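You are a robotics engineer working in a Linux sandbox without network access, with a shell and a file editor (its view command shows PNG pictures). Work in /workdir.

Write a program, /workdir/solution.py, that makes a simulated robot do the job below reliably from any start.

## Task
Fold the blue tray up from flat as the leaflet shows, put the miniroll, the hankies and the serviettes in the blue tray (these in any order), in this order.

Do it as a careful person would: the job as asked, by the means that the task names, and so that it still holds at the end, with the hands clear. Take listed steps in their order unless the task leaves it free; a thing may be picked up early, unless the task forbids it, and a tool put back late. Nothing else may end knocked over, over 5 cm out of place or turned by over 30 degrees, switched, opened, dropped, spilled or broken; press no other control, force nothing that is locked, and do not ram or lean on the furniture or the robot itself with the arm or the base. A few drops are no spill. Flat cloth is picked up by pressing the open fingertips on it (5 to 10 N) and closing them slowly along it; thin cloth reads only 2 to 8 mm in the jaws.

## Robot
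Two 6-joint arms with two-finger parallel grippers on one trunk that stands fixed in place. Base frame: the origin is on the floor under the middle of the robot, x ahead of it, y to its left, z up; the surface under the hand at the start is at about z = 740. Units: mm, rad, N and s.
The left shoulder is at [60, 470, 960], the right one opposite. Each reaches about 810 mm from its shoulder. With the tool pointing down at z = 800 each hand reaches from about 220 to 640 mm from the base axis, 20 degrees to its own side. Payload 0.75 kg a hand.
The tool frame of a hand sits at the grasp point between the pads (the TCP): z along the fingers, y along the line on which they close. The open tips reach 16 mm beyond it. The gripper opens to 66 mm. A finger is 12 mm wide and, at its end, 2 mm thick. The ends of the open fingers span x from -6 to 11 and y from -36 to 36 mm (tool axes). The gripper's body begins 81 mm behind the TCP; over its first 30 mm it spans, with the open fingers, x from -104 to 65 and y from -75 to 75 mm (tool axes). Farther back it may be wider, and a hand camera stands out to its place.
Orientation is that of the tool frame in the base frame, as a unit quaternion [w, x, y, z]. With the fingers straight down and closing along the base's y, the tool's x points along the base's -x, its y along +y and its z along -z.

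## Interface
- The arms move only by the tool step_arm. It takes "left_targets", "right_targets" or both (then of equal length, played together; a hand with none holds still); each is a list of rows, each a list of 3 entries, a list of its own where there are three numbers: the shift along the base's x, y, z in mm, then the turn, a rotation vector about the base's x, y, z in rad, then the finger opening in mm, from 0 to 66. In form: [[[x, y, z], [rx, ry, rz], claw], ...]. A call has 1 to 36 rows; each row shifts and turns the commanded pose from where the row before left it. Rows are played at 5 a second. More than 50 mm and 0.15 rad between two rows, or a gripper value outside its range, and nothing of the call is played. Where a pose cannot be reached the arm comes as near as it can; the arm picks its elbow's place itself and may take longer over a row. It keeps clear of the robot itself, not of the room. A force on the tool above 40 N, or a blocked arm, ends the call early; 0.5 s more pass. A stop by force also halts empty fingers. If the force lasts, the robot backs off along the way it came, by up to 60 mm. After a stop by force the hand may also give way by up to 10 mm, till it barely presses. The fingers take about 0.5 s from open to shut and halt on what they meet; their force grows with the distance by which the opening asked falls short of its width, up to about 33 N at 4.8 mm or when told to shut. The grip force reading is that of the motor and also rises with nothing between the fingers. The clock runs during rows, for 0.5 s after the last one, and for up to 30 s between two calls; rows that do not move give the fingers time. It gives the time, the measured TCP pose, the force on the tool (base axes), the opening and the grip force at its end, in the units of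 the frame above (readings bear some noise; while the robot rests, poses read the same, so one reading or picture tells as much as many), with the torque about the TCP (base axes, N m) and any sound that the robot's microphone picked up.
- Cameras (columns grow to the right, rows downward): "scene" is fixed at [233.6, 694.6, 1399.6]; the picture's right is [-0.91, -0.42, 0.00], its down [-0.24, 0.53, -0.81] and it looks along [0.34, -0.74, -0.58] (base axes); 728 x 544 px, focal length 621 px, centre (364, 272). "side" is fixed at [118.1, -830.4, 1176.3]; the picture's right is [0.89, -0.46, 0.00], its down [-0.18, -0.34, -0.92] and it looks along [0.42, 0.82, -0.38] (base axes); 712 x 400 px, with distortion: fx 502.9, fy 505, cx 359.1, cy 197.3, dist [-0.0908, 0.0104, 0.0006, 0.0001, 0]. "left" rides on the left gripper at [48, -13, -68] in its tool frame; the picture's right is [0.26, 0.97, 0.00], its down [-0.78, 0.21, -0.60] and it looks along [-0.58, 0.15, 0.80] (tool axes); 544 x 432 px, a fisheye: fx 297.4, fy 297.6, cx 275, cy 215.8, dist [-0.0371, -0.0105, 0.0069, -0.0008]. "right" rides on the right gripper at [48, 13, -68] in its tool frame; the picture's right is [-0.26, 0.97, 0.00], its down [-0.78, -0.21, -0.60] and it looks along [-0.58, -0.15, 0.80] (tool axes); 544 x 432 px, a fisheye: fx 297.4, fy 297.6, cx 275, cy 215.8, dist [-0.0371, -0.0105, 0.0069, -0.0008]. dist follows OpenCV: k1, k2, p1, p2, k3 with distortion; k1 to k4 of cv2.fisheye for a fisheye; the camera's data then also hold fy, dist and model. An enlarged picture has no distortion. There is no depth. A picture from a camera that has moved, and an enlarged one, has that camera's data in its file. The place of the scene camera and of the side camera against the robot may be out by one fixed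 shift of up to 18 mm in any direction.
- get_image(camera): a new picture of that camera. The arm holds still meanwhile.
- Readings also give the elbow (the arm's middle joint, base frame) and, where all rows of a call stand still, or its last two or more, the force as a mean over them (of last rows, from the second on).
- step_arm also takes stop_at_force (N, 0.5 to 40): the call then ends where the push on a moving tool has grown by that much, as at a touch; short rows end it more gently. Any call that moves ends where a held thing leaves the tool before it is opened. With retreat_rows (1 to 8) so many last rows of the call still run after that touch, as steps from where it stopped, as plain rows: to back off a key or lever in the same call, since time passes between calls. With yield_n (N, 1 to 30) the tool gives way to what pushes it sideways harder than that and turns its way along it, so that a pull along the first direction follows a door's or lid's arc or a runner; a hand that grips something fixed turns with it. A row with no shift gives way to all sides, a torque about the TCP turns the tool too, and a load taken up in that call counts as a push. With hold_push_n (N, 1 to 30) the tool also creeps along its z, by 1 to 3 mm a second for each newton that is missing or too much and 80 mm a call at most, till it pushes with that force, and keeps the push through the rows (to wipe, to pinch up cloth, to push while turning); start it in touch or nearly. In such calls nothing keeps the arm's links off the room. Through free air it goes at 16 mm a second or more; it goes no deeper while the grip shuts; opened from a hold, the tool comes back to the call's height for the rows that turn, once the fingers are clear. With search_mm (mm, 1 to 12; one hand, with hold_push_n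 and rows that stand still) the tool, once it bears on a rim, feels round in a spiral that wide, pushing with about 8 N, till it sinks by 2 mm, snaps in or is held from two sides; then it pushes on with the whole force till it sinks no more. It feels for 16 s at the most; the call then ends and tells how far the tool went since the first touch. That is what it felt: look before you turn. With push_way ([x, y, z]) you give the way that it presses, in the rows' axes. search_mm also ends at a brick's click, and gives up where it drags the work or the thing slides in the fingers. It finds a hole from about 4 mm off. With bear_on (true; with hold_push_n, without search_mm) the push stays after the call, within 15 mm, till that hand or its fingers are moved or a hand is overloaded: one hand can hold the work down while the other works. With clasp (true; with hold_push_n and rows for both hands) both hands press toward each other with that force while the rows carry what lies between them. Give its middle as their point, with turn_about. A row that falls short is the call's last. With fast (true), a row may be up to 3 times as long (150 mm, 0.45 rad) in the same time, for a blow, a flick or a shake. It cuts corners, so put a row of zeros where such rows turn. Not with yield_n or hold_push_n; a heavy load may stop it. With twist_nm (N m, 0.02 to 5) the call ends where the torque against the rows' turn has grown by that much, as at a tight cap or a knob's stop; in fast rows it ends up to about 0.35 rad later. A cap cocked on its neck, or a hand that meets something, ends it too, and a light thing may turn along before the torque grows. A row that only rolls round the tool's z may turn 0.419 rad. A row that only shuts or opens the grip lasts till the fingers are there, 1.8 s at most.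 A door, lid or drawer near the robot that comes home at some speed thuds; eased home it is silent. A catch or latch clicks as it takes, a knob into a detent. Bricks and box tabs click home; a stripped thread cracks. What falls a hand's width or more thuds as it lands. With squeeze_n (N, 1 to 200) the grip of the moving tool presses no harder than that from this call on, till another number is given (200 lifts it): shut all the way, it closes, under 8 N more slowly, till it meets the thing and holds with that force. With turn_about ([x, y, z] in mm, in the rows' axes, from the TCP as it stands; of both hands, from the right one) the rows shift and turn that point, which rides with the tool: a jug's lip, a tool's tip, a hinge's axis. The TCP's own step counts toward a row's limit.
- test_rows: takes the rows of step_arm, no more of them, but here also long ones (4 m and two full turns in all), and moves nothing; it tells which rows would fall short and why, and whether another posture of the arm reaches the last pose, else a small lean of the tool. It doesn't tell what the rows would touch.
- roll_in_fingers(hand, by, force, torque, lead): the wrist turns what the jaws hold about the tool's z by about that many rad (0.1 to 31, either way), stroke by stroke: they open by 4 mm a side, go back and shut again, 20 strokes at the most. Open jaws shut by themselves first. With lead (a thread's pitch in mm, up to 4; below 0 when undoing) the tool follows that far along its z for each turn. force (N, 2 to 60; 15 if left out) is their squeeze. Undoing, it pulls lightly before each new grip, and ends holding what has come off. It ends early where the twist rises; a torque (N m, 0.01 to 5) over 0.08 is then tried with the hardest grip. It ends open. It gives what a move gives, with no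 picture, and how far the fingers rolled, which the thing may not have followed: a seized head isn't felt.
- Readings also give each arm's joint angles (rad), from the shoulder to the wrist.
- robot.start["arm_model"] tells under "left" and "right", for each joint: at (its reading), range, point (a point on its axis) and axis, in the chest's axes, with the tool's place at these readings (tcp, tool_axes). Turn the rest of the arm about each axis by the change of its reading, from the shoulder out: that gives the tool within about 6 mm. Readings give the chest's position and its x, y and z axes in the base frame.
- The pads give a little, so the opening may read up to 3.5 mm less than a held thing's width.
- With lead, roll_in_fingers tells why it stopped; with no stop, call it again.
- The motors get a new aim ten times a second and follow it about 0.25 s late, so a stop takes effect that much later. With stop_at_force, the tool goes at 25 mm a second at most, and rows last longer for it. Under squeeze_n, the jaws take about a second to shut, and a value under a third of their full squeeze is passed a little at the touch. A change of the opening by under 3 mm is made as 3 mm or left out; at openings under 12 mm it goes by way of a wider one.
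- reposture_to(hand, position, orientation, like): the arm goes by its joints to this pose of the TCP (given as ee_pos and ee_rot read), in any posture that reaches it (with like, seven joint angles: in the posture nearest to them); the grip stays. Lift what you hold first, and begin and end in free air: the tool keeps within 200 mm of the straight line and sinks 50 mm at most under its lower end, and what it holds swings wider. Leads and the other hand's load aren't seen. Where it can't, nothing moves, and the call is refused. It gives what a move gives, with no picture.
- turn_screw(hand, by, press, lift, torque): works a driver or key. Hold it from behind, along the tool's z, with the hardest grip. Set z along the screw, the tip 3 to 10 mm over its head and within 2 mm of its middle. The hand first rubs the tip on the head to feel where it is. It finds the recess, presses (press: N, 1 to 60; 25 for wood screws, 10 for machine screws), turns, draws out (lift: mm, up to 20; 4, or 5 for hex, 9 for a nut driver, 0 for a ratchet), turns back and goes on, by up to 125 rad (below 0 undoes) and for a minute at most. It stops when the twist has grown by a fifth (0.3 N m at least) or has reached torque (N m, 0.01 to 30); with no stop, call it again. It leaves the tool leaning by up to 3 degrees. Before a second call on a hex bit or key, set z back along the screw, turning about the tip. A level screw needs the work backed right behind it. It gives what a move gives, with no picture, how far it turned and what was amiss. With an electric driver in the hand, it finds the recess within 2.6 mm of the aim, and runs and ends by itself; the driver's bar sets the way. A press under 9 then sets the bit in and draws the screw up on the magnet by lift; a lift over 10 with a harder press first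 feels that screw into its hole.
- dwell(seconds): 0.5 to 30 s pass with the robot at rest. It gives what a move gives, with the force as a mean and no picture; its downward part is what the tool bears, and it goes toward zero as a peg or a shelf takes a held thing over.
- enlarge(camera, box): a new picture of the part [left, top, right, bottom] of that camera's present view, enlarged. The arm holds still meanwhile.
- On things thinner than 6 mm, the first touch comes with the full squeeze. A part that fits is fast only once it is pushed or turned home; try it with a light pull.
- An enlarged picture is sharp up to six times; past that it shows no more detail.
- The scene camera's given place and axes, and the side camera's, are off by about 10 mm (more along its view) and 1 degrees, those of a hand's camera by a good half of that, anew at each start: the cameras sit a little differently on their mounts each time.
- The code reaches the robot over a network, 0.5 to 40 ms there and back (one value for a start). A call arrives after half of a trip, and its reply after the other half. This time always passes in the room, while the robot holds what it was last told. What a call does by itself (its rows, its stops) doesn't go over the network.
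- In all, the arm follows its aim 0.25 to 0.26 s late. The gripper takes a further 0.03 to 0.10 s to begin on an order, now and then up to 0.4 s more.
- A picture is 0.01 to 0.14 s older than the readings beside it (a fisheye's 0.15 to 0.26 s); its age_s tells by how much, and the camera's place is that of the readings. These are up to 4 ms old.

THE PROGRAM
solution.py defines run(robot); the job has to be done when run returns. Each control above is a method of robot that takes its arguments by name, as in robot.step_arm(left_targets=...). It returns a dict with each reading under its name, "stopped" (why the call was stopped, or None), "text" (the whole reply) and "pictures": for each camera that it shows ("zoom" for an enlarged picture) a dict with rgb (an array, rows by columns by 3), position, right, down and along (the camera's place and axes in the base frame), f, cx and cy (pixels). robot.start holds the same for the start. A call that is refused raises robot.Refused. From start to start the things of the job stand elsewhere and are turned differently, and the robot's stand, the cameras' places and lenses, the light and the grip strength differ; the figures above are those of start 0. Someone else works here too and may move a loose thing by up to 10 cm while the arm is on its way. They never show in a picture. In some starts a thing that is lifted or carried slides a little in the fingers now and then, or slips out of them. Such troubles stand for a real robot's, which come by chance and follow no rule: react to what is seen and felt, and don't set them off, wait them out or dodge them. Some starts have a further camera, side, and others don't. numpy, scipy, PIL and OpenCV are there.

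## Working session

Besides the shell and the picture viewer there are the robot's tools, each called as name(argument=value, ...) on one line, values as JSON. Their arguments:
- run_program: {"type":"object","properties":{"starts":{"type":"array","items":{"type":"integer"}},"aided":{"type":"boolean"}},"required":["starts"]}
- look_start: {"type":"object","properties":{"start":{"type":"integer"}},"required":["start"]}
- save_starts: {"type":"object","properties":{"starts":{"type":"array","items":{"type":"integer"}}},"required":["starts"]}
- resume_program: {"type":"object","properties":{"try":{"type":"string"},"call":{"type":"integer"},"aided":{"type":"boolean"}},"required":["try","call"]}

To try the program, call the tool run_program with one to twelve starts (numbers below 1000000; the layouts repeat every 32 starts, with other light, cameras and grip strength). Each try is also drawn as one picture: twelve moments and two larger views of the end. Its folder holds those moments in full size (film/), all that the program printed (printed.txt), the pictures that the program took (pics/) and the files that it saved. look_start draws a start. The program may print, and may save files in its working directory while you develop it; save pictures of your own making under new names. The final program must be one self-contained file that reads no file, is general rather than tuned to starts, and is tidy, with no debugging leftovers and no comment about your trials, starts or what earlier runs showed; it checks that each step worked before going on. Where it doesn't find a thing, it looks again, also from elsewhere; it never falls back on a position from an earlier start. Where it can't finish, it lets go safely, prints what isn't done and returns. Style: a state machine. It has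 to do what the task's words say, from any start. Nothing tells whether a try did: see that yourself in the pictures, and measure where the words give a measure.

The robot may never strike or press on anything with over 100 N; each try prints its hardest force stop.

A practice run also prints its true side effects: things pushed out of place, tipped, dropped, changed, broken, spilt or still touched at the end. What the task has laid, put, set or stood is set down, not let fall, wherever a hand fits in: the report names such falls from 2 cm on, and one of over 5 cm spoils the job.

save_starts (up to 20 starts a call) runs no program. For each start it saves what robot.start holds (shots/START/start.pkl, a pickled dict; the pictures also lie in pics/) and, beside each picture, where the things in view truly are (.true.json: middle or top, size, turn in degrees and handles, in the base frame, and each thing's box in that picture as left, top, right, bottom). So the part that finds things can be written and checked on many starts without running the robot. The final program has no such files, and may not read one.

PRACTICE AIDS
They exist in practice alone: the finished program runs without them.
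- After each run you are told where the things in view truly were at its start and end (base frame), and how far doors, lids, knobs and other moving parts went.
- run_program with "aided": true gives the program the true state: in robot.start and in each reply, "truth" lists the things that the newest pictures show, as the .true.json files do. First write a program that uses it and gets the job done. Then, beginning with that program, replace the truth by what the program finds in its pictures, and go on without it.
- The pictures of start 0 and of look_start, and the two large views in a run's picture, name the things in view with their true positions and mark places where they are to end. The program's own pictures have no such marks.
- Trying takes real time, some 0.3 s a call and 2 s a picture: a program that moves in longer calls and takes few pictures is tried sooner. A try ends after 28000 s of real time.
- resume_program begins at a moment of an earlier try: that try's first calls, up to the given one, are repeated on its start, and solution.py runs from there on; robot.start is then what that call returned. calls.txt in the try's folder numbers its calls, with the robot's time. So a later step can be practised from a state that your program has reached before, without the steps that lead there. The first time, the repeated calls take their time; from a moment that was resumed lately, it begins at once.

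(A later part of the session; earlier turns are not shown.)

```bash
cd /workdir && cat src/f_job.py
```

```text
# ---------------------------------------------------------------- the job

# Per hand, about the blank: distance to its side, height, azimuth, lean and tilt.
CALIBRATION_VIEWS = ((170, 200, 90, 0, 0), (190, 140, 110, 15, 20), (170, 150, 180, -15, -25),
                     (190, 150, 180, 15, 10), (170, 170, -135, 25, 0), (165, 150, -90, 30, 15),
                     (160, 135, -90, 10, -15))
# Per hand, over its side of the table: x, distance to its side, height, lean and tilt.
SURVEY_VIEWS = ((280, 330, 280, 0, 0), (420, 430, 260, 0, -15), (380, 230, 240, 10, 0), (260, 470, 250, 25, 10))
FLOOR_END, OVER_RIM, EASY_LEAN = 100.0, 82.0, 32


class GiveUp(Exception):
    """The job cannot be finished."""


class Job:
    """The state machine: each state is a method that returns the next one."""

    def __init__(self, robot):
        self.robot = robot
        self.tray = Tray()
        self.hands = Hands(robot, self.tray)
        self.arms = self.hands.arms
        self.cameras = {"scene": Camera(), **{hand: Camera(arm) for hand, arm in self.arms.items()}}
        self.pictures = [Picture(robot.start["pictures"][name], camera) for name, camera in self.cameras.items()]
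        self.things = [Thing("hankies", "green", (105, 50, 26)), Thing("serviettes", "orange", (100, 52, 36)),
                       Thing("miniroll", "purple", (52, 52, 98), is_round=True)]
        self.table = self.step = self.goal = self.thing = self.grip = None
        self.outcomes = [{}]
        self.done, self.packed = set(), []
        self.tries, self.clicks = collections.Counter(), collections.Counter()

    def run(self):
        state = self.survey
        while state:
            try:
                state = self.enter(state)
            except (GiveUp, self.robot.Refused) as reason:
                return self.abandon(reason)

    def enter(self, state):
        try:
            return state()
        except Jolt:
            self.count("recovering from a jolt or a slip", 14)
            return self.recover

    def count(self, what, limit):
        """Numbers the attempts at something, from 0, and gives up past the limit."""
        self.tries[what] += 1
        if self.tries[what] > limit:
            raise GiveUp(f"too many attempts at {what}")
        return self.tries[what] - 1

    # ------------------------------------------------------------ looking

    def photograph(self, names=("scene", *SIDE)):
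        return [Picture(self.robot.get_image(camera=name)["pictures"][name], self.cameras[name]) for name in names]

    def empty_hands(self):
        return [hand for hand in SIDE if not (self.hands.body.carrying and hand == self.grip[0])]

    def view_table(self, number):
        x, y, z, lean, tilt = SURVEY_VIEWS[number % len(SURVEY_VIEWS)]
        self.hands.travel({hand: (np.array([x, SIDE[hand] * y, TABLE + z]), posture(-X, lean, SIDE[hand] * tilt), 66)
                           for hand in self.empty_hands()})
        return self.photograph()

    def watch_pose(self, hand):
        """Beside the tray, out of the other hand's way, with the tray in view."""
        return self.hands.based((-60, SIDE[hand] * 215, 170), posture(-X, 0, -SIDE[hand] * 25), 66)

    def stand_back(self):
        self.hands.travel({hand: self.watch_pose(hand) for hand in self.empty_hands()})

    def view_tray(self):
        self.stand_back()
        return self.photograph()

    def locate(self, pictures, outcomes, loose):
        """Fits each outcome (new angles of some creases) and keeps the best, the first one favoured.

        The outline of a standing flap can mislead, so the area that it covers has the last word.
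        """
        state, before, found = self.tray.state, self.tray.state.copy(), []
        changed = np.array([any(hinge in outcome for outcome in outcomes) for hinge in HINGES])
        overlap = lambda: self.tray.overlap(pictures)
        for outcome in outcomes:
            state[:] = before
            for hinge, angle in outcome.items():
                self.tray[hinge] = angle
            for picture in pictures:
                picture.place(np.zeros(6))
            if loose > 10:
                climb(state, np.r_[loose, loose, loose / 200, 0 * changed], overlap, 3, loyalty=150)
            Fit(self.tray, np.r_[8, 8, 0.05, rad(np.where(changed, 8, 0.7))], pictures).run((14, 8, 4, 3))
            state[3:] = np.minimum(state[3:], rad(95))
            climb(state, np.r_[0, 0, 0, rad(28) * changed * (state[3:] > rad(60))], overlap, 2, loyalty=1500)
            found.append((overlap(), self.tray.moved(state[:3]), [picture.slack for picture in pictures]))
        _, best, slacks = max(found, key=lambda entry: entry[0])
        for picture, slack in zip(pictures, slacks):
            picture.place(slack)
        trays = [tray.moved(best.state[:3]) for _, tray, _ in found]
        state[:] = max(trays, key=lambda tray: tray.overlap(pictures) + 500 * (tray is trays[0])).state
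        good, bad = self.tray.agreement(pictures)
        if good > 20 and bad < 0.3 * good:
            return True
        state[:] = before
        return False

    def locate_anew(self, pictures, outcomes):
        """Looks for the tray all over the table."""
        before = self.tray.state.copy()
        find_tray(self.tray, pictures)
        if self.locate(pictures, outcomes, 30):
            good, bad = self.tray.agreement(pictures)
            if good > 45 and bad < 0.15 * good:
                return True
        self.tray.state[:] = before
        return False

    def look(self, outcomes=({},), loose=0):
        """Updates the tray and the things from new pictures; looks from elsewhere if they don't fit."""
        self.pictures = self.photograph()
        for number in range(len(SURVEY_VIEWS) + 1):
            if self.locate(self.pictures, outcomes, loose) or self.locate_anew(self.pictures, outcomes):
                break
            self.pictures, loose = self.view_table(number - 1) if number else self.view_tray(), 60
        else:
            raise GiveUp("the tray is not to be made out")
        for thing in self.loose_things():
            held = self.hands.body.carrying and thing is self.thing
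            if not held and (not thing.known or thing.gone_from(self.pictures)):
                thing.known = thing.find(self.pictures, self.table.within)

    def survey(self):
        """Finds the blank and, from its known outline, the errors of the arms and cameras."""
        number = self.count("finding the blank", 4)
        pictures = self.pictures + self.view_table(number)
        self.pictures = []
        find_tray(self.tray, pictures)
        flat = np.r_[40, 40, 0.2, np.full(len(HINGES), 1e-4)]
        fit = lambda reaches: Fit(self.tray, flat, pictures, calibrating=True).run(reaches)
        fit((40, 30, 20, 12, 6))
        if self.tray.agreement(pictures)[0] < 60:
            return self.survey
        for y, z, azimuth, lean, tilt in CALIBRATION_VIEWS:
            paths = {}
            for hand, side in SIDE.items():
                R = posture(level(rad(side * azimuth)), lean, side * tilt)
                tip = self.tray.at(0, 0, z) + [-25, side * y, 0] + R[:, 2] * [100, 100, 0]
                paths[hand] = [(self.arms[hand].reachable(tip, R, 555), R)]
            self.hands.go(paths, rest=2)
            pictures += self.photograph(SIDE)
        fit((20, 12, 6, 3, 3))
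        good, bad = self.tray.agreement(pictures)
        if bad > 0.1 * good:
            return self.survey
        self.table = Table(pictures, self.tray)
        for thing in self.things:
            thing.known = thing.find(pictures[:6], self.table.within)
        return self.decide

    def search(self):
        """Looks round the table for things that are not where they were."""
        missing = [thing for thing in self.things if not thing.known]
        pictures = self.view_table(self.count("finding the " + missing[0].name, 10))
        for thing in missing:
            thing.known = thing.find(pictures, self.table.within)
        return self.decide

    # ------------------------------------------------------------ deciding

    def loose_things(self):
        return [thing for thing in self.things if thing not in self.packed]

    def phases(self):
        """What is left to do, in the leaflet's order, after breaking the creases of the flat flaps."""
        tray, both = self.tray, (-1, 1)
        overfold = lambda sx: min(147 + 3 * self.tries["top", sx], 159)
        packing = Step("pack")
        for thing in self.loose_things():
            packing.poses += pack_step(thing, SIDE[self.hand_for(thing)],
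                                       (60,) if thing.is_round else (-50, 22)).poses
        phases = [[[crease_step(("wall", sx), sy) for sy in both] for sx in both]
                  + [[crease_step(("inner", sy), sy)] for sy in both],
                  [[wall_step(sx, sy, max(tray["wall", sx], 8), overfold(sx)) for sy in both] for sx in both],
                  [[ear_step(sx, sy, max(tray["wall", sx], 80), min(tray["ear", sx, sy], 80))]
                   for sy in both for sx in both],
                  [[end_step(sy, tray["outer", sy], tray["top", sy], tray["inner", sy])] for sy in both],
                  [[packing]] if packing.poses else []]
        phases = [[job for job in phase if (job[0].kind, job[0].part) not in self.done] for phase in phases]
        return [phase for phase in phases if phase]

    def decide(self):
        """Takes the next step that has room where the tray lies; else makes room."""
        if not all(thing.known for thing in self.things):
            return self.search
        phases = self.phases()
        if not phases:
            return self.finish
        last, dragged = self.step and self.step.hand, self.step and self.step.kind == "drag"
        room = Room(self.tray, self.table, self.loose_things() if len(phases) > 1 else [])
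        steps = [step for job in phases[0] for step in job]
        self.step = max(steps, key=lambda step: min(room.here(step).min(), 0) + 0.01 * (step.hand == last))
        if room.here(self.step).min() < (-6 if dragged else 0) and not self.packed:
            self.goal, gain, in_the_way = room.choose(phases)
            if in_the_way:
                self.thing = in_the_way[0]
                return self.fetch
            if gain > room.here(self.step).min() + 3:
                self.step = room.drag()
        if self.step.kind == "pack":
            self.goal = None
            self.thing = min(self.loose_things(), key=lambda thing: (
                thing.is_round, not self.in_tray(thing), norm(thing.at() - SHOULDER[self.hand_for(thing)])))
            return self.fetch
        return self.approach

    # ------------------------------------------------------------ folding

    def approach(self):
        """Brings the hands over their places, looks once more and holds the card down."""
        step, hands = self.step, self.hands
        self.outcomes = [{}]
        holds = {hand: pose for hand, pose in step.holds.items()
                 if step.kind == "drag" or not np.array_equal(hands.pressing.get(hand), pose[0])}
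        goals = {hand: hands.based(*pose) for hand, pose in holds.items()}
        if step.hand:
            goals[step.hand] = hands.based(*step.poses[0][1:])
        hands.travel(goals)
        if holds:
            scene = lambda: np.r_[self.tray.at(0, 240, 0), self.tray.at(0, -240, 0),
                                  *(thing.at() for thing in self.things)]
            before = scene()
            self.look()
            if abs(scene() - before).max() > 15 or not all(thing.known for thing in self.things):
                self.count("reaching things that move", 12)
                return self.decide
            if any(norm(self.arms[hand].tip[:2] - tip[:2]) > 80 for hand, (tip, *_) in goals.items()):
                hands.travel(goals)
            hands.press(holds, 2 if step.kind == "drag" else 8)
        if step.hand:
            hands.descend(step)
        return {"drag": self.drag, "crease": self.crease, "wall": self.raise_wall,
                "ear": self.fold_ear, "end": self.close_end}[step.kind]

    def drag(self):
        self.count("sliding the tray", 16)
        try:
            self.hands.drag(self.step.holds, self.goal, 5.5 * 0.75 ** min(self.tries["stiff"], 3))
        except Jolt:
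            self.tries["stiff"] += 1
            raise
        self.hands.rise(SIDE)
        self.look(loose=25)
        return self.decide

    def crease(self):
        hinge = self.step.part
        number = self.count(f"creasing {hinge}", 8)
        self.outcomes = [{hinge: 8}]
        forces = (16, 12, 4) if hinge[0] == "wall" else (12, 10, 2)
        self.hands.crease(self.step, (4, 5.5, 2.5, 7)[number % 4], *forces)
        return self.check

    def raise_wall(self):
        hinge = self.step.part
        self.count(f"raising {hinge}", 7)
        ears = [("ear", hinge[1], sy) for sy in (-1, 1)]
        self.outcomes = [{hinge: wall, **{ear: min(splay, self.tray[ear]) for ear in ears}}
                         for wall, splay in ((90, -25), (75, -5), (50, 0), (28, 0), (8, 0))]
        self.hands.raise_wall(self.step)
        return self.check

    def fold_ear(self):
        """An ear that is partly turned in hardly shows; if it is not there to be gripped, it is all in."""
        hinge = self.step.part
        self.count(f"folding {hinge}", 6)
        wall, likely = ("wall", hinge[1]), 90 if self.tray[hinge] > 25 else self.tray[hinge]
        self.outcomes = [{hinge: angle, wall: self.tray[wall]} for angle in (likely, -40, 0, 45)]
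        if self.hands.fold_ear(self.step):
            self.outcomes = [{hinge: angle, wall: 88} for angle in (90, 0)]
        else:
            self.stand_back()
        return self.check

    def close_end(self):
        sy = self.step.part[1]
        self.count(f"closing end {sy}", 6)
        self.outcomes = [dict(zip((("outer", sy), ("top", sy), ("inner", sy)), angles))
                         for angles in ((55, 55, 55), (49, 50, 17), (43, 0, 17), (0, 0, 10), (90, 86, 94))]
        self.hands.body.clicks = self.clicks[sy]
        try:
            self.hands.close_end(self.step)
        finally:
            self.clicks[sy] = self.hands.body.clicks
        if self.clicks[sy]:
            self.outcomes.reverse()
        else:
            self.stand_back()
        return self.check

    def check(self):
        self.hands.rise([self.step.hand])
        self.look(self.outcomes, 0 if self.hands.pressing else 60)
        return self.judge

    def judge(self):
        """Tells from the angles seen whether the step worked; one that fell short stays on the list."""
        step, tray = self.step, self.tray
        self.outcomes = [{}]
        angle, side = tray[step.part], step.part[1]
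        if step.kind == "end":
            return self.judge_end
        if {"crease": angle > 8.5, "wall": angle > 84, "ear": angle > 68 and tray["wall", side] > 81}[step.kind]:
            self.done.add((step.kind, step.part))
        elif step.kind == "wall" and angle > 60:
            self.tries["top", side] += 1
        elif step.kind == "wall" and angle < 20:
            self.done.discard(("crease", step.part))
        return self.decide

    def judge_end(self):
        """An end that is not locked springs open; one that stands without both clicks is pressed again."""
        tray, sy = self.tray, self.step.part[1]
        if tray["outer", sy] > 78:
            for hinge in HINGES:
                if hinge[0] == "wall" or hinge[-1] == sy:
                    tray[hinge] = {"top": 86, "inner": 94}.get(hinge[0], 89)
            if self.clicks[sy] > 1 or self.tries[f"closing end {sy}"] > 2:
                self.done.add(("end", self.step.part))
        else:
            self.clicks[sy] = 0
            if tray["outer", sy] < 10 and tray["inner", sy] < 7:
                self.done.discard(("crease", self.step.part))
        return self.decide

    # ------------------------------------------------------------ packing

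    def hand_for(self, thing):
        if self.in_tray(thing):
            return "left" if thing.is_round else "right"
        return min(SIDE, key=lambda hand: norm(thing.at() - SHOULDER[hand]))

    def in_tray(self, thing):
        return bool((abs(self.tray.local(thing.at())[:2]) < (WALL_HINGE, FLOOR_END)).all())

    def grasp(self, thing, hand):
        """Fingertips, level way of the hand's back and its lean for a thing; whether that is in reach."""
        back = unit((SHOULDER[hand] - thing.at()) * [1, 1, 0])
        free_to_turn = thing.is_round and thing.upright
        if not free_to_turn:
            back = level(thing.state[2]) * np.copysign(1, level(thing.state[2]) @ back)
        for lean in range(12, 63 if free_to_turn else 23, 10):
            tip = thing.at(0, grip_height(thing) + CARD * self.in_tray(thing)) - back * 12 * np.sin(rad(lean))
            excess = self.arms[hand].stretch(tip, posture(back, -lean)) - REACH
            if excess < 0:
                break
        return tip, back, lean, excess < (18 if free_to_turn else 0)

    def fetch(self):
        """Looks at the thing from close by and picks it up, or first pulls it into reach."""
        thing, hands = self.thing, self.hands
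        self.count("picking up the " + thing.name, 14)
        self.outcomes = [{}]
        hand = self.hand_for(thing)
        tip, back, lean, _ = self.grasp(thing, hand)
        R, before = posture(back, -min(lean, EASY_LEAN)), thing.at()
        hands.travel({hand: (tip - R[:, 2] * 125, R, 66), OTHER[hand]: self.watch_pose(OTHER[hand])})
        thing.known = thing.find(self.photograph([hand, "scene"]), self.table.within)
        if not thing.known or norm(thing.at() - before) > 25:
            return self.decide
        tip, back, lean, in_reach = self.grasp(thing, hand)
        if not in_reach:
            return self.pull
        if norm(back - unit(R[:, 0] * [1, 1, 0])) > 0.4:
            return self.decide
        hands.go({hand: [(None, None, min(thing.size[1] + (10 if self.in_tray(thing) else 16), 66))]})
        if not hands.take(hand, tip, posture(back, -lean), thing.size[1]):
            return self.recover
        self.grip = hand, tip, back, lean
        return self.set_aside if self.goal is not None or lean > EASY_LEAN else self.set_in_tray

    def pull(self):
        thing = self.thing
        hand = self.hand_for(thing)
        way = (SHOULDER[hand] - thing.at()) * [1, 1, 0]
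        for lean in (25, 35, 45, 55):
            tip, R = thing.at(0, thing.size[2] + 6 * np.sin(rad(lean))), posture(unit(way), -lean)
            if self.arms[hand].stretch(tip, R) < REACH:
                break
        if thing.upright or self.arms[hand].stretch(tip, R) > REACH + 32:
            raise GiveUp(f"no hand reaches the {thing.name}")
        tip, shift = self.arms[hand].reachable(tip, R, REACH + 15), unit(way) * min(norm(way) - REACH + 25, 105)
        self.hands.travel({hand: (tip, R, 0)})
        self.hands.pull(hand, tip, R, shift)
        thing.state[:2] += shift[:2]
        return self.fetch

    def set_aside(self):
        """Sets the held thing down within easy reach, and where the folding will not get to it."""
        thing, (hand, _, back, lean) = self.thing, self.grip
        if lean > EASY_LEAN:
            spot = np.r_[(SHOULDER[hand] - back * 660)[:2], TABLE]
        else:
            spot = self.table.free_spot(thing, [other for other in self.things if other is not thing],
                                        [self.tray, self.tray.moved(self.goal)], SHOULDER[hand])
        start = self.arms[hand].tip
        goal = start + spot - thing.at()
        self.hands.carry(hand, [(start + Z * 46,), (goal + Z * 46,), (goal + Z * 10,)], 20)
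        self.hands.carry(hand, [(goal - Z * 2,)], 3)
        self.hands.let_go(hand, 14)
        thing.state[:2] = spot[:2]
        self.hands.rise([hand])
        self.look()
        return self.decide

    def slot(self, thing):
        """Where along the tray to lower a thing, and where to slide it before letting go."""
        filled = max([self.tray.local(other.hull())[:, 1].max() for other in self.packed], default=-FLOOR_END)
        half = thing.size[1] / 2
        if thing.is_round:
            return (min((filled + FLOOR_END) / 2, FLOOR_END - half - (6 if thing.upright else 17)),) * 2
        if not self.packed:
            return (half + 24 - FLOOR_END,) * 2
        snug = sum(other.size[1] for other in self.packed) + 26 + half - FLOOR_END
        return min(filled + 21 + half, FLOOR_END - 22 - half), snug

    def set_in_tray(self):
        """Carries the held thing low to the tray, looks, lifts it over the wall and sets it down."""
        thing, hands, tray = self.thing, self.hands, self.tray
        hand, _, _, lean = self.grip
        arm, height, setback = self.arms[hand], grip_height(thing), 12 * np.sin(rad(lean))

        def pose(y, above):
            way = unit((SHOULDER[hand] - tray.at(0, y, 0)) * [1, 1, 0])
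            way = way if thing.is_round and thing.upright else -tray.axes[:, 0]
            return tray.at(0, y, CARD + height + above) - way * setback, posture(way, -lean)

        start = np.r_[arm.tip[:2], TABLE + height + (OVER_RIM if self.in_tray(thing) else 45)]
        line = np.linspace(start, np.r_[pose(0, 0)[0][:2], start[2]], 60)
        outside = np.linalg.norm(np.maximum(abs(tray.local(line)[:, :2]) - (WALL_HINGE, END_HINGE), 0), axis=1) > 85
        hands.carry(hand, [(arm.reachable(start, arm.R, REACH + 10),)], 12, rest=not outside.any())
        if outside.any():
            hands.carry(hand, [(line[outside][-1], pose(0, 0)[1])], 25, rest=1)
        self.look()
        way = unit(arm.axes()[:, 0] * [1, 1, 0])
        picture = next(picture for picture in self.pictures if picture.arm is arm)
        along, up = thing.find_in_hand(picture, arm.where() + way * setback - Z * height, way)
        setback, sunk = setback + along, max(-up, 0)

        lower_at, leave_at = self.slot(thing)
        over = pose(lower_at, OVER_RIM + sunk)
        hands.carry(hand, [(np.r_[arm.tip[:2], over[0][2]],), over], 22, free=True)
        hands.carry(hand, [pose(lower_at, 10 + sunk), pose(lower_at, 4 + sunk)], 12)
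        if arm.lag()[2] > 14:
            self.count("lowering the " + thing.name, 4)
            hands.carry(hand, [over], 15)
            thing.state[:2] = arm.tip[:2]
            return self.set_in_tray
        hands.carry(hand, [pose(leave_at, 3 + sunk), pose(leave_at, -2)], 4)
        hands.let_go(hand)
        thing.state[:] = *tray.at(0, leave_at, 0)[:2], tray.state[2]
        return self.check_packed

    def recount(self):
        """A packed thing that is seen beside the tray has to be packed again."""
        around = self.table.within & (away_from(self.tray.at(0, 0, 0)) < 240)
        self.packed = [thing for thing in self.packed if not thing.find(self.pictures, around) or self.in_tray(thing)]

    def check_packed(self):
        """A thing counts as packed when it is seen in the tray, leaving room for the others."""
        thing, hand = self.thing, self.grip[0]
        self.hands.rise([hand])
        self.hands.travel({hand: self.hands.based((-25, SIDE[hand] * 25, 160), posture(-X, 0), 66)})
        self.look()
        self.recount()
        thing.known = thing.find(self.pictures, self.table.within)
        filled = self.tray.local(thing.hull())[:, 1].max()
        needed = sum(other.size[1] + 6 for other in self.loose_things() if other is not thing)
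        if thing.known and self.in_tray(thing) and (thing.is_round or filled + needed < FLOOR_END):
            self.packed.append(thing)
        return self.decide

    # ------------------------------------------------------------ ending

    def open_hands(self):
        """Puts back what is still held, opens both hands a little and lifts them."""
        carrying, self.hands.body.carrying = self.hands.body.carrying, False
        if carrying and self.arms[self.grip[0]].width > 20:
            hand, tip, back, lean = self.grip
            arm, R, over = self.arms[hand], posture(back, -lean), tip + Z * OVER_RIM
            self.hands.go({hand: [(np.r_[arm.tip[:2], over[2]],), (arm.reachable(over, R, REACH + 10), R),
                                  (tip + Z * 14,)]}, 15)
            self.hands.go({hand: [(tip,)]}, 3)
        self.hands.go({hand: [(None, None, min(max(arm.width + 10, 14), 66), NO_PUSH), (None,)]
                       for hand, arm in self.arms.items()}, squeeze_n=200)
        self.hands.rise(SIDE)

    def recover(self):
        """After a jolt, a slip or a missed grip: lets go, rises and takes stock."""
        self.open_hands()
        if self.table is None:
            return self.survey
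        if self.thing and self.thing not in self.packed:
            self.thing.known = False
        self.stand_back()
        self.look(self.outcomes, loose=60)
        return self.judge if self.outcomes[0] else self.decide

    def finish(self):
        """With the hands clear, makes sure that all three things are in the tray."""
        self.stand_back()
        self.look()
        self.recount()
        if self.loose_things():
            return self.decide
        print("The tray is folded; the miniroll, the hankies and the serviettes are in it.")

    def abandon(self, reason):
        try:
            self.open_hands()
        except (Jolt, self.robot.Refused):
            print("The hands could not be moved clear.")
        folded = all(("end", ("inner", sy)) in self.done for sy in (-1, 1))
        left = ["folding the tray"] * (not folded) + ["packing the " + thing.name for thing in self.loose_things()]
        print(f"Stopped: {reason}. Not done: {', '.join(left)}.")


def run(robot):
    Job(robot).run()
```

```bash
cd /workdir && cat src/d_steps.py src/e_hands.py
```

```text
# ---------------------------------------------------------------- steps, in the tray's axes

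class Step:
    """A piece of work at the tray.

    `legs` are (mm a row, waypoints) for the `point` of the working hand, `holds` the poses
    in which hands press on the card, and `pressed` further spots that need the table under them.
    """

    def __init__(self, kind, part=None, hand=None, legs=(), holds=None, point=FINGERTIP, pressed=()):
        self.kind, self.part, self.hand, self.legs, self.point = kind, part, hand, legs, point
        self.holds = holds or {}
        self.poses = [(hand, tip + R @ (FINGERTIP - point), R, jaws)
                      for _, path in legs for tip, R, jaws, *_ in path]
        self.poses += [(name, *pose) for name, pose in self.holds.items()]
        self.pressed = np.array([*pressed, *(tip for tip, _, _ in self.holds.values())]).reshape(-1, 3)


def hold(sy, x, y, jaws, lean):
    """The hand of side `sy` standing on flat card, leaning toward its own side."""
    tip = np.array([x, sy * y, CARD + 6 * np.sin(rad(lean))])
    return {HAND_AT[sy]: (tip, posture(-sy * Y, lean), jaws)}


def hold_inside(sy):
    return hold(sy, 0, 42, 56, 22)


def drag_step(tray, leans):
    """Closed fingertips on the flat end flaps, the hands leaning toward their shoulders."""
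    holds = {}
    for sy, lean in leans.items():
        tip = np.array([0, sy * 140, CARD + 6 * np.sin(rad(lean))])
        axis = unit(np.cross(Z, tray.local(SHOULDER[HAND_AT[sy]]) - tip))
        on_flap = {HAND_AT[sy]: (tip, turn(axis * rad(lean)) @ posture(-X), 0)}
        holds |= on_flap if tray["outer", sy] < 8 else hold_inside(sy)
    return Step("drag", holds=holds)


def crease_step(hinge, sy):
    """One fingertip on the table at a flat flap's edge, the other on its crease; then a roll."""
    outward = PANELS[hinge][2]
    if hinge[0] == "wall":
        edge, upright = outward * WALL_EDGE + sy * 85 * Y, posture(hinge[1] * sy * Y)
    else:
        edge, upright = outward * INNER_EDGE, posture(-X)
    way = np.sign(upright[:, 1] @ outward)
    outer, inner = np.array([-4, way * 33, 16]), np.array([-4, -way * 33, 16])
    rolled = lambda angle: turn(np.cross(outward, Z) * rad(angle)) @ upright
    path = [(edge + 4 * outward, rolled(-4.5), 66)]
    path += [(edge - 66 * outward + rolled(angle) @ (outer - inner), rolled(angle), 66)
             for angle in range(0, 41, 10)]
    step = Step("crease", hinge, HAND_AT[sy], [(2, path)], hold(-sy, 0, 88, 24, 24), outer, [edge + 10 * outward])
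    step.edge, step.outward, step.rolled, step.pivot = edge, outward, rolled, inner
    return step


def wall_step(sx, sy, start, top):
    """The outer finger hooks a creased long wall and sweeps it over to `top` degrees and back."""
    def waypoint(radius, angle, tilt=0, share=0.0, inward=0.0, down=0.0, off=0.0):
        along = np.array([sx * np.cos(rad(angle)), 0, np.sin(rad(angle))])
        across = np.array([-sx * along[2], 0, sx * along[0]])
        tip = np.array([sx * WALL_HINGE, sy * 68, CARD / 2]) + along * radius - across * off
        push = across * share * (23.4 + 1.56 * angle) / radius - along * inward - Z * down
        return tip, posture(-sy * Y, 16, sx * sy * tilt), 66, push

    if start < 45:
        rim, R = waypoint(64, start, 10)[:2]
        rim[2] = max(rim[2] - 13.4, 2)
        low = deg(np.arcsin(rim[2] / 60))
        entry = (rim + sx * 8 * X, R, 66, NO_PUSH)
        hook = [(rim - sx * 5 * X, R, 66, NO_PUSH), (rim - sx * 5 * X, R, 66, waypoint(64, start, inward=2.5)[3]),
                waypoint(59, low + 10, 10, 0.6, 2.5), waypoint(56, max(35, low + 15), 10, 0.9, 2),
                waypoint(51, 50, 5, 1, 1)]
    else:
        entry = waypoint(50, start - 16)
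        hook = [waypoint(50, start, off=3)]
    sweep = [waypoint(50, angle, 0, min(1, (angle - start) / 45), off=3)
             for angle in (65, 80, 95, 110, 125, 136) if angle > start + 8]
    over = [waypoint(52, top, 0, 1, down=0.3 * (top - 136), off=3)]
    back = [waypoint(52, angle, 0, share, off=3) for angle, share in ((135, 0.6), (115, 0.3), (100, 0.1), (85, 0))]
    legs = [(4, [entry]), (4, hook), (8, sweep), (3, over), (14, back + [waypoint(57, 72)])]
    return Step("wall", ("wall", sx), HAND_AT[sy], legs, hold(-sy, -sx * 28, 60, 24, 14),
                np.array([0, -sx * sy * 33, 16]))


def ear_step(sx, sy, wall, start):
    """The jaws take an ear by its top edge and turn it in well past square, then back."""
    def waypoint(angle, jaws, lift=0, wall=89):
        up = np.array([sx * np.cos(rad(wall)), 0, np.sin(rad(wall))])
        away = sy * Y * np.cos(rad(angle)) + np.array([-sx * up[2], 0, sx * up[0]]) * np.sin(rad(angle))
        tip = np.array([sx * WALL_HINGE, sy * EAR_HINGE, CARD / 2]) + up * (46 + lift) + away * 36
        return tip, np.c_[sx * away, np.cross(-up, sx * away), -up], jaws, NO_PUSH

    first = max(start, -12)
    seen = waypoint(start, 44, wall=wall)[0], *waypoint(first, 44)[1:]
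    legs = [(12, [seen]), (12, [waypoint(first, 44), waypoint(first, 0)]),
            (12, [waypoint(angle, 0) for angle in np.linspace(first, 166, int((166 - first) / 8) + 2)]),
            (12, [waypoint(angle, 0) for angle in np.linspace(158, 90, 10)]
             + [waypoint(90, 24), waypoint(90, 24), waypoint(90, 24, 35)])]
    return Step("ear", ("ear", sx, sy), HAND_AT[sy], legs, hold_inside(-sy))


def end_step(sy, outer, top, inner):
    """Raises an end flap, bends its top over the ears and brings the inner wall down inside.

    The flap's present angles tell where the work begins.
    """
    def flap(outer, top, inner, along, off):
        """Place (Y, z) off the inner wall's under face, and the way that pushes it over."""
        a, b, c = (np.array([np.cos(angle), np.sin(angle)]) for angle in rad(np.cumsum([outer, top, inner])))
        over = np.array([-c[1], c[0]])
        return (np.array([END_HINGE, CARD / 2]) + (TOP_HINGE - END_HINGE) * a + (INNER_HINGE - TOP_HINGE) * b
                + along * c - off * over), over

    def waypoint(finger, place, tilt, jaws=66, push=(0, 0)):
        """`finger` is 1 for the outer fingertip, -1 for the inner one, 0 for their middle."""
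        y, z = place + finger * jaws / 2 * np.array([-np.cos(rad(tilt)), np.sin(rad(tilt))])
        return np.array([0, sy * y, z]), posture(-X, 0, -sy * tilt), jaws, np.array([0, sy * push[0], push[1]])

    def on_flap(finger, angles, along, tilt, force=0, off=2.5, jaws=66):
        place, over = flap(*angles, along, off)
        return waypoint(finger, place, tilt, jaws, force * over)

    def on_outer(angle, along=57, jaws=66):
        way = np.array([np.cos(rad(angle)), np.sin(rad(angle))])
        return waypoint(1, (END_HINGE, CARD / 2) + along * way + 2 * way[::-1] * [1, -1], min(90 - angle, 45), jaws)

    pad = 14 * np.array([np.sin(rad(17)), np.cos(rad(17))])
    rim = flap(outer, top, inner, 62, 3)[0]
    root = on_flap(1, (40, 0, 17), 15, 18, off=14)
    lift = [
        (5, [waypoint(1, (rim[0] + 11, max(rim[1] - 14, 3)), 12)]),
        (5, [waypoint(1, (rim[0] - 1, max(rim[1] - 14, 3)), 12)]
         + [waypoint(1, flap(*angles, 62, 3)[0] - pad, 12) for angles in ((2, 6, 20), (6, 9, 25), (15, 11, 31))
            if flap(*angles, 62, 3)[0][1] > rim[1]]),
        (12, [on_flap(1, (angle, 11, 31 + angle / 13), 48, 12) for angle in (22, 35, 50, 65, 78, 90)]),
        (16, [on_flap(1, angles, 48, tilt) for *angles, tilt in
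              ((75, 6, 28, 14), (60, 3, 22, 16), (45, 0, 17, 18), (38, 0, 14, 18))] + [root])]
    bend = [
        (8, [on_flap(1, angles, 15, tilt, force) for *angles, tilt, force in
             ((48, 1, 18, 18, 0), (62, 3, 20, 14, 1), (76, 5, 23, 10, 1), (90, 10, 28, 6, 3))]),
        (3, [on_flap(1, (90, 30, 32), 15, 5, 4), on_flap(1, (90, 50, 35), 15, 4, 4)]),
        (3, [on_flap(1, (90, 70, 38), 15, 2, 4), on_flap(1, (90, 88, 42), 15, 0, 4)]),
        (12, [on_flap(1, (88, 70, 35), 15, 0), on_flap(1, (70, 62, 30), 18, 0, off=12), waypoint(1, (112, 128), 0)])]
    bring = [
        (16, [waypoint(-1, (152, 128), 0), waypoint(-1, (152, 102), 0), on_flap(-1, (48, 52, 26), 46, 0, off=12)]),
        (8, [on_flap(-1, angles, 46, 0, force) for *angles, force in
             ((50, 54, 27, 0), (65, 58, 31, 1), (80, 64, 35, 1), (90, 72, 40, 1))])]
    tuck = [
        (6, [on_flap(-1, (90, 80, 45), 45, 0, 1, jaws=56), on_flap(-1, (90, 85, 55), 45, 0, 1, jaws=44)]),
        (4, [on_flap(-1, (90, 85, 70), 46, 0, 1, jaws=34), waypoint(0, (98, 12), 0, 32, (0, -1))])]
    if outer < 22:
        legs = lift + bend + bring
    elif top < 30:
        legs = [(12, [waypoint(1, (max(rim[0], 180) + 16, 50), 18)]), (10, [root])] + bend + bring
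    elif top + inner < 85:
        legs = [(12, [waypoint(-1, (152, 128), 0)])] + bring
    else:
        first = min(outer, 85) - 12
        legs = [(10, [on_outer(first, 80)] + [on_outer(angle) for angle in np.linspace(first, 90, 5)]
                 + [on_outer(90, jaws=56)])]
    return Step("end", ("inner", sy), HAND_AT[sy], legs + tuck, hold_inside(-sy))


def pack_step(thing, sy, slots):
    """Stands for setting a thing down at these places along the tray."""
    back = unit(sy * Y - X) if thing.upright else -X
    path = [(np.array([0, y, grip_height(thing) + CARD]), posture(back, -12), 60) for y in slots]
    return Step("pack", thing.name, HAND_AT[sy], [(2, path)])


def grip_height(thing):
    """Height of the fingertips above a held thing's underside."""
    return thing.size[2] * 0.36 if thing.is_round and not thing.upright else max(thing.size[2] - 18, 8)


# ---------------------------------------------------------------- where the tray should lie

STANCES = np.array(list(itertools.product(range(290, 541, 10), range(-170, 171, 10), rad(range(-50, 51, 5)))))
STAND_FRONT, STAND_TOP = 192, 105
LOW, TALL, HALF = 50, 112, 62


def hand_points(jaws):
    """Points on the fingers, the rail and the cameras, from the fingertips in tool axes."""
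    boxes = (((-20, 20), 77, (-96, -119)), ((45, 65), 25, (-94, -116)), ((-120, -95, -70), 45, (-118, -158)))
    body = [point for xs, half, zs in boxes for point in itertools.product(xs, np.linspace(-half, half, 5), zs)]
    return np.r_[finger_points(jaws, -1), finger_points(jaws, 1), body]


def placed(points, poses):
    """x and y in the base frame of points in the tray's axes, a row for each pose."""
    x, y, yaw = poses.T[..., None]
    return (x + np.cos(yaw) * points[:, 0] - np.sin(yaw) * points[:, 1],
            y + np.sin(yaw) * points[:, 0] + np.cos(yaw) * points[:, 1])


class Room:
    """Tells how much room (mm) a step has with the tray at some poses."""

    def __init__(self, tray, table, things):
        self.tray, self.edge, self.things = tray, table.edge, things
        self.clutter = np.array([disc for disc in table.clutter(things) if abs(disc[1]) < 560] + [(0, 0, 0, 0)])
        self.plan = footprint(np.split(tray.moved([0, 0, 0]).rim(Z * 1e4)[0], PANEL_STARTS), HALF)

    @staticmethod
    def reach(step, poses):
        """Room to the arms' full stretch, to a straight wrist and to the ends of the wrists' roll."""
        room, rolls = np.full(len(poses), np.inf), {}
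        for hand, tip, R, _ in step.poses:
            wrist = tip - R[:, 2] * WRIST_TO_TIP
            x, y = (along[:, 0] - origin for along, origin in zip(placed(wrist[None], poses), SHOULDER[hand]))
            z = TABLE + wrist[2] - SHOULDER[hand][2]
            span, pan = np.sqrt(x * x + y * y + z * z), np.arctan2(y, x) - poses[:, 2]
            droop = np.arccos(np.minimum(span / (UPPER_ARM + FOREARM), 1)) - np.arcsin(z / span)
            forearm = np.c_[np.cos(pan), np.sin(pan), -np.tan(droop)] @ R
            bend = np.arctan2(np.hypot(forearm[:, 0], forearm[:, 1]), forearm[:, 2])
            roll = np.arctan2(forearm[:, 1], -forearm[:, 0])
            last = rolls.get(hand, roll)
            rolls[hand] = last + wrapped(roll - last, 2 * np.pi)
            room = np.min([room, REACH - span, 100 * (bend - WRIST_BEND), 100 * (WRIST_ROLL - abs(rolls[hand]))], 0)
        return room

    def sweep(self, step):
        """The hands' points, and maps of the distance from them and the card, for low and tall things."""
        cloud = np.concatenate([tip + hand_points(jaws) @ R.T for _, tip, R, jaws in step.poses])
        maps = []
        for height in (LOW, TALL):
            mask = self.plan.copy()
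            mask[tuple(np.rint(cloud[cloud[:, 2] < height, :2] / CELL + HALF).astype(int).T)] = 1
            maps.append(ndimage.distance_transform_edt(mask == 0) * CELL)
        return cloud, np.array(maps)

    @staticmethod
    def gap(maps, discs, poses):
        discs = np.asarray(discs)
        x, y, yaw = poses.T[..., None]
        x, y = discs[:, 0] - x, discs[:, 1] - y
        i, j = (np.clip(np.rint(along / CELL) + HALF, 0, 2 * HALF).astype(int)
                for along in (np.cos(yaw) * x + np.sin(yaw) * y, np.cos(yaw) * y - np.sin(yaw) * x))
        return (maps[1 * (discs[:, 3] > LOW - 10), i, j] - discs[:, 2]).min(1) - 5

    def judge(self, step, poses):
        """Rows of room: the first as to all that is fixed, then one for each loose thing."""
        cloud, maps = self.sweep(step)
        low = cv2.convexHull(cloud[cloud[:, 2] < STAND_TOP, :2].astype(np.float32))[:, 0]
        corners = PANELS["base"][3] * (1 if step.kind == "pack" else 0.7)
        fixed = [self.reach(step, poses), self.gap(maps, self.clutter, poses),
                 placed(low, poses)[0].min(1) - STAND_FRONT,
                 placed(np.r_[step.pressed[:, :2], corners], poses)[0].min(1) - self.edge - 6]
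        return np.array([np.min(fixed, 0)] + [self.gap(maps, thing.discs(), poses) for thing in self.things])

    def here(self, step):
        return self.judge(step, self.tray.state[None, :3])[:, 0]

    def drag(self):
        """The hands' poses for dragging, leaning no more than their reach asks."""
        leans = {}
        for sy in (-1, 1):
            for leans[sy] in (8, 16, 24, 32):
                if self.reach(drag_step(self.tray, {sy: leans[sy]}), self.tray.state[None, :3])[0] > 15:
                    break
        return drag_step(self.tray, leans)

    def choose(self, phases):
        """The best pose for the steps to come, its room, and the things that are in its way.

        A phase lists jobs that may be done in any order; a job lists steps of which one will do.
        """
        now, drag = self.tray.state[:3], self.drag()
        maps = self.sweep(drag)[1]
        way = self.judge(drag, STANCES)
        for part in (0, 0.35, 0.7):
            poses = now + part * (STANCES - now)
            gaps = [self.gap(maps, discs, poses) for discs in [self.clutter] + [t.discs() for t in self.things]]
            gaps[0] = np.minimum(gaps[0], self.reach(drag, poses)) + 1000 * (part == 0)
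            way = np.minimum(way, np.array(gaps) + 10)
        judged = [[np.array([self.judge(step, STANCES) for step in job]) for job in phase] for phase in phases]
        best = None
        for cleared in itertools.product((False, True), repeat=len(self.things)):
            rows = np.flatnonzero([True, *np.logical_not(cleared)])
            rooms = [np.array([job[:, rows].min(1).max(0) for job in phase]) for phase in judged]
            first = np.minimum(rooms[0].max(0), way[rows].min(0))
            score = 30 * np.minimum(first, 8) - 200 * sum(cleared)
            score -= 0.05 * np.linalg.norm((STANCES - now) * [1, 1, 150], axis=1)
            open_on = np.ones(len(STANCES))
            for room in rooms:
                score += open_on * (8 * (room > 8) + 0.25 * np.clip(room, 0, 25)).sum(0)
                open_on *= (room > 5).all(0)
            index = score.argmax()
            if best is None or score[index] > best[0]:
                best = score[index], STANCES[index], first[index], list(itertools.compress(self.things, cleared))
        return best[1:]


# ---------------------------------------------------------------- hand skills

SAFE = 135.0
LANDING = (12, 7, 4.5, 2, -0.5, -3)


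class Hands:
    """What the hands can do, given where the tray is believed to be."""

    def __init__(self, robot, tray):
        self.body = Body(robot)
        self.arms, self.go, self.tray = self.body.arms, self.body.go, tray
        self.pressing = {}

    def based(self, tip, R, jaws, push=NO_PUSH):
        """A waypoint in the tray's axes, in the base frame."""
        return self.tray.at(*tip), self.tray.axes @ R, jaws, self.tray.axes @ push

    def follow(self, step, legs, **options):
        self.arms[step.hand].work_with(step.point)
        for speed, path in legs:
            self.go({step.hand: [self.based(*waypoint) for waypoint in path]}, speed, 0.145, **options)

    def rise(self, hands):
        """Eases off whatever the hands press on and lifts them straight up."""
        paths = {}
        for hand in hands:
            arm = self.arms[hand]
            arm.work_with(FINGERTIP)
            if arm.tip[2] < TABLE + SAFE - 1:
                here = arm.tip + arm.lag() * [0.7, 0.7, 0] if hand in self.pressing else arm.tip
                paths[hand] = [(here, None, None, NO_PUSH), (here + Z * 14,),
                               (arm.reachable(np.r_[here[:2], TABLE + SAFE], arm.R),)]
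            self.pressing.pop(hand, None)
        if paths:
            self.go(paths, rest=1)

    def travel(self, goals):
        """Takes the hands over everything to above their goals (fingertips, axes, jaws)."""
        self.rise(goals)
        self.go({hand: [(self.arms[hand].reachable(np.r_[tip[:2], max(tip[2], TABLE + SAFE)], R), R, jaws)]
                 for hand, (tip, R, jaws, *_) in goals.items()}, 40, rest=2, free=True)

    def press(self, holds, force):
        """Lands the hands on the card and leaves them pressing."""
        poses = {hand: self.based(*pose) for hand, pose in holds.items()}
        self.go({hand: [(np.r_[tip[:2], self.arms[hand].tip[2] - 10], R), (tip + Z * 26,)]
                 for hand, (tip, R, *_) in poses.items()}, free=True)
        self.go({hand: [(tip + Z * height,) for height in LANDING] + [(tip - Z * 5, None, None, -Z * force)]
                 for hand, (tip, *_) in poses.items()})
        self.pressing |= {hand: pose[0] for hand, pose in holds.items()}

    def descend(self, step):
        """Brings the working hand down to just above the step's first waypoint."""
        arm = self.arms[step.hand]
        arm.work_with(step.point)
        tip, R, jaws, _ = self.based(*step.legs[0][1][0])
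        self.go({step.hand: [(np.r_[tip[:2], max(arm.tip[2] - 10, tip[2] + 25)], R, jaws), (tip + Z * 25,)]},
                free=True)
        self.go({step.hand: [(tip + Z * 8,)]}, 9, free=True)

    def drag(self, holds, goal, force):
        """Slides the tray to `goal` under the fingertips and notes where they got it.

        The hand with the longer way presses harder, so that the other one does not pin the card.
        """
        change = goal - self.tray.state[:3]
        count = int((norm(change[:2]) + 140 * abs(change[2])) / 7) + 1
        stages = [self.tray.moved(goal - change * part / count) for part in range(count)][::-1]
        ways = {hand: stages[-1].at(*tip) - self.tray.at(*tip) for hand, (tip, *_) in holds.items()}
        push = lambda way: (0.6 * unit(way) - Z) * force * (0.45 + 0.55 * norm(way) / max(*map(norm, ways.values()), 1))
        paths = {}
        for hand, (tip, R, _) in holds.items():
            spot = np.r_[tip[:2], self.arms[hand].where()[2] - TABLE - 1]
            paths[hand] = ([(self.tray.at(*spot), None, None, push(ways[hand]))]
                           + [(tray.at(*spot), tray.axes @ R) for tray in stages])
        self.go(paths)
        left, right = (self.arms[hand].where() for hand in SIDE)
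        self.tray.state[2] = np.arctan2((right - left)[0], (left - right)[1])
        middle = self.tray.at(*np.mean([tip for tip, *_ in holds.values()], 0))
        self.tray.state[:2] += ((left + right) / 2 - middle)[:2]

    def crease(self, step, gap, squeeze, force, shove):
        """Pinches a flat flap between its edge and its crease and rolls it up to break the crease.

        The outer fingertip lands beside the edge; the hand rolls until the inner one bears the load.
        """
        arm = self.arms[step.hand]
        inward = -self.tray.axes @ step.outward
        spot = self.tray.at(*step.edge) - gap * inward
        rolled = lambda angle: self.tray.axes @ step.rolled(angle)
        move = lambda *waypoint, **options: self.go({step.hand: [waypoint]}, **options)

        move(spot + Z * 5, speed=3, free=True)
        arm.work_with((step.point + step.pivot) / 2)
        self.go({step.hand: [(arm.tip - Z * 7,), (None, None, None, -Z * force)]}, 2.4)
        angle = -4.5
        for number in range(9):
            torque = arm.torque @ np.cross(Z, inward)
            if number and torque < -0.15:
                break
            angle += np.clip(0.3 + torque, 0.3, 0.8)
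            move(None, rolled(angle))

        force += (np.clip(arm.force[2], 19, 23) - arm.force[2]) / 2.2
        self.go({step.hand: [(None, None, None, -Z * force), (None, None, 45)]}, squeeze_n=squeeze)
        arm.work_with(step.pivot * [1, arm.width / 66, 1])
        arm.tip = arm.tip + inward * (66 - arm.width) / 2
        for angle, rate, share in ((angle + 1, 0.01, 1), (20, 0.08, 1), (40, 0.08, 0.65)):
            force -= max(norm(arm.force) - 27, 0) / 2
            if arm.width > 50:
                move(None, rolled(angle), None, (shove * inward - Z * force) * share, rate=rate)
        move(None, None, 66, NO_PUSH, squeeze_n=200)
        self.go({step.hand: [(arm.tip + Z * 20,), (arm.tip + Z * 60, rolled(0))]}, 14)

    def raise_wall(self, step):
        """Holds the wall overfolded for a while, so that it springs back to upright."""
        self.follow(step, step.legs[:-1])
        self.body.dwell(8)
        self.follow(step, step.legs[-1:])

    def fold_ear(self, step):
        """Tells whether the ear was in the jaws all the way."""
        arm = self.arms[step.hand]
        holding = lambda: 0.5 < arm.width < 9
        self.follow(step, step.legs[:2])
        if not holding():
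            self.go({step.hand: [(None, None, 44), (None,)]})
            return False
        self.follow(step, step.legs[2:-1])
        self.body.dwell(4)
        held = holding()
        self.follow(step, step.legs[-1:])
        return held

    def close_end(self, step):
        """Pinches the end's two walls together and slides down them, till the tabs click and once more.

        Where the tabs catch on the floor, rocking the hand lifts the inner wall over it.
        """
        arm, sy = self.arms[step.hand], step.part[1]
        astride = lambda height, tilt=0, jaws=0, push=NO_PUSH: self.based(
            np.array([0, sy * 104, height]), posture(-X, 0, -sy * tilt), jaws, push)
        move = lambda *path, **options: self.go({step.hand: path}, **options)

        self.follow(step, step.legs)
        for height in (12, 24):
            if height > 12:
                move(astride(height, jaws=arm.jaws), speed=4)
            move(astride(height), speed=3, rest=1)
            for _ in range(4):
                if arm.width > 11:
                    move(astride(height, 6), astride(height), rate=0.04)
            for squeeze, depth in ((12, 0), (4, 0), (4, 4), (8, height - 5)):
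                if self.body.clicks < 2 or depth > 10:
                    move(astride(height - depth, push=-Z * min(depth, 4)), speed=2, rest=1 + (depth == 0),
                         squeeze_n=squeeze)
            move((None, None, None, NO_PUSH), rest=1, squeeze_n=3)
            move((None, None, max(arm.width + 7, 15)), rest=1, squeeze_n=200)
        move((None, None, 24), (None, None, 36))

    def take(self, hand, tip, R, width):
        """Closes on a thing from above and tells whether something of its width is held."""
        arm = self.arms[hand]
        self.go({hand: [(arm.reachable(tip - R[:, 2] * 45, R, REACH + 10), R)]}, 30, free=True)
        self.go({hand: [(tip,)]}, 10)
        if arm.lag()[2] > 9:
            return False
        self.go({hand: [(None, None, 0), (None,), (None,)]}, squeeze_n=15)
        self.body.carrying = abs(arm.width - width + 2) < 7
        return self.body.carrying

    def carry(self, hand, path, speed, **options):
        """Moves a held thing; a grip that has closed on nothing counts as a jolt."""
        arm = self.arms[hand]
        width = arm.width
        self.go({hand: path}, speed, 0.1, **options)
        if arm.width < width - 12:
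            raise Jolt("the thing slipped out")

    def let_go(self, hand, gap=8):
        arm = self.arms[hand]
        self.body.carrying = False
        self.go({hand: [(None, None, min(max(arm.width + gap, 14), 66), NO_PUSH), (None,)]}, squeeze_n=200)

    def pull(self, hand, tip, R, shift):
        """Slides a thing along the table with the closed fingertips on its top."""
        arm = self.arms[hand]
        self.go({hand: [(arm.reachable(tip + Z * 26, R, REACH + 10), R, 0)]}, 30, free=True)
        self.go({hand: [(tip + Z * height,) for height in LANDING] + [(tip - Z * 6, None, None, -Z * 3)]})
        self.pressing[hand] = tip
        self.go({hand: [(arm.tip + shift,)]}, 8)
        self.rise([hand])
```

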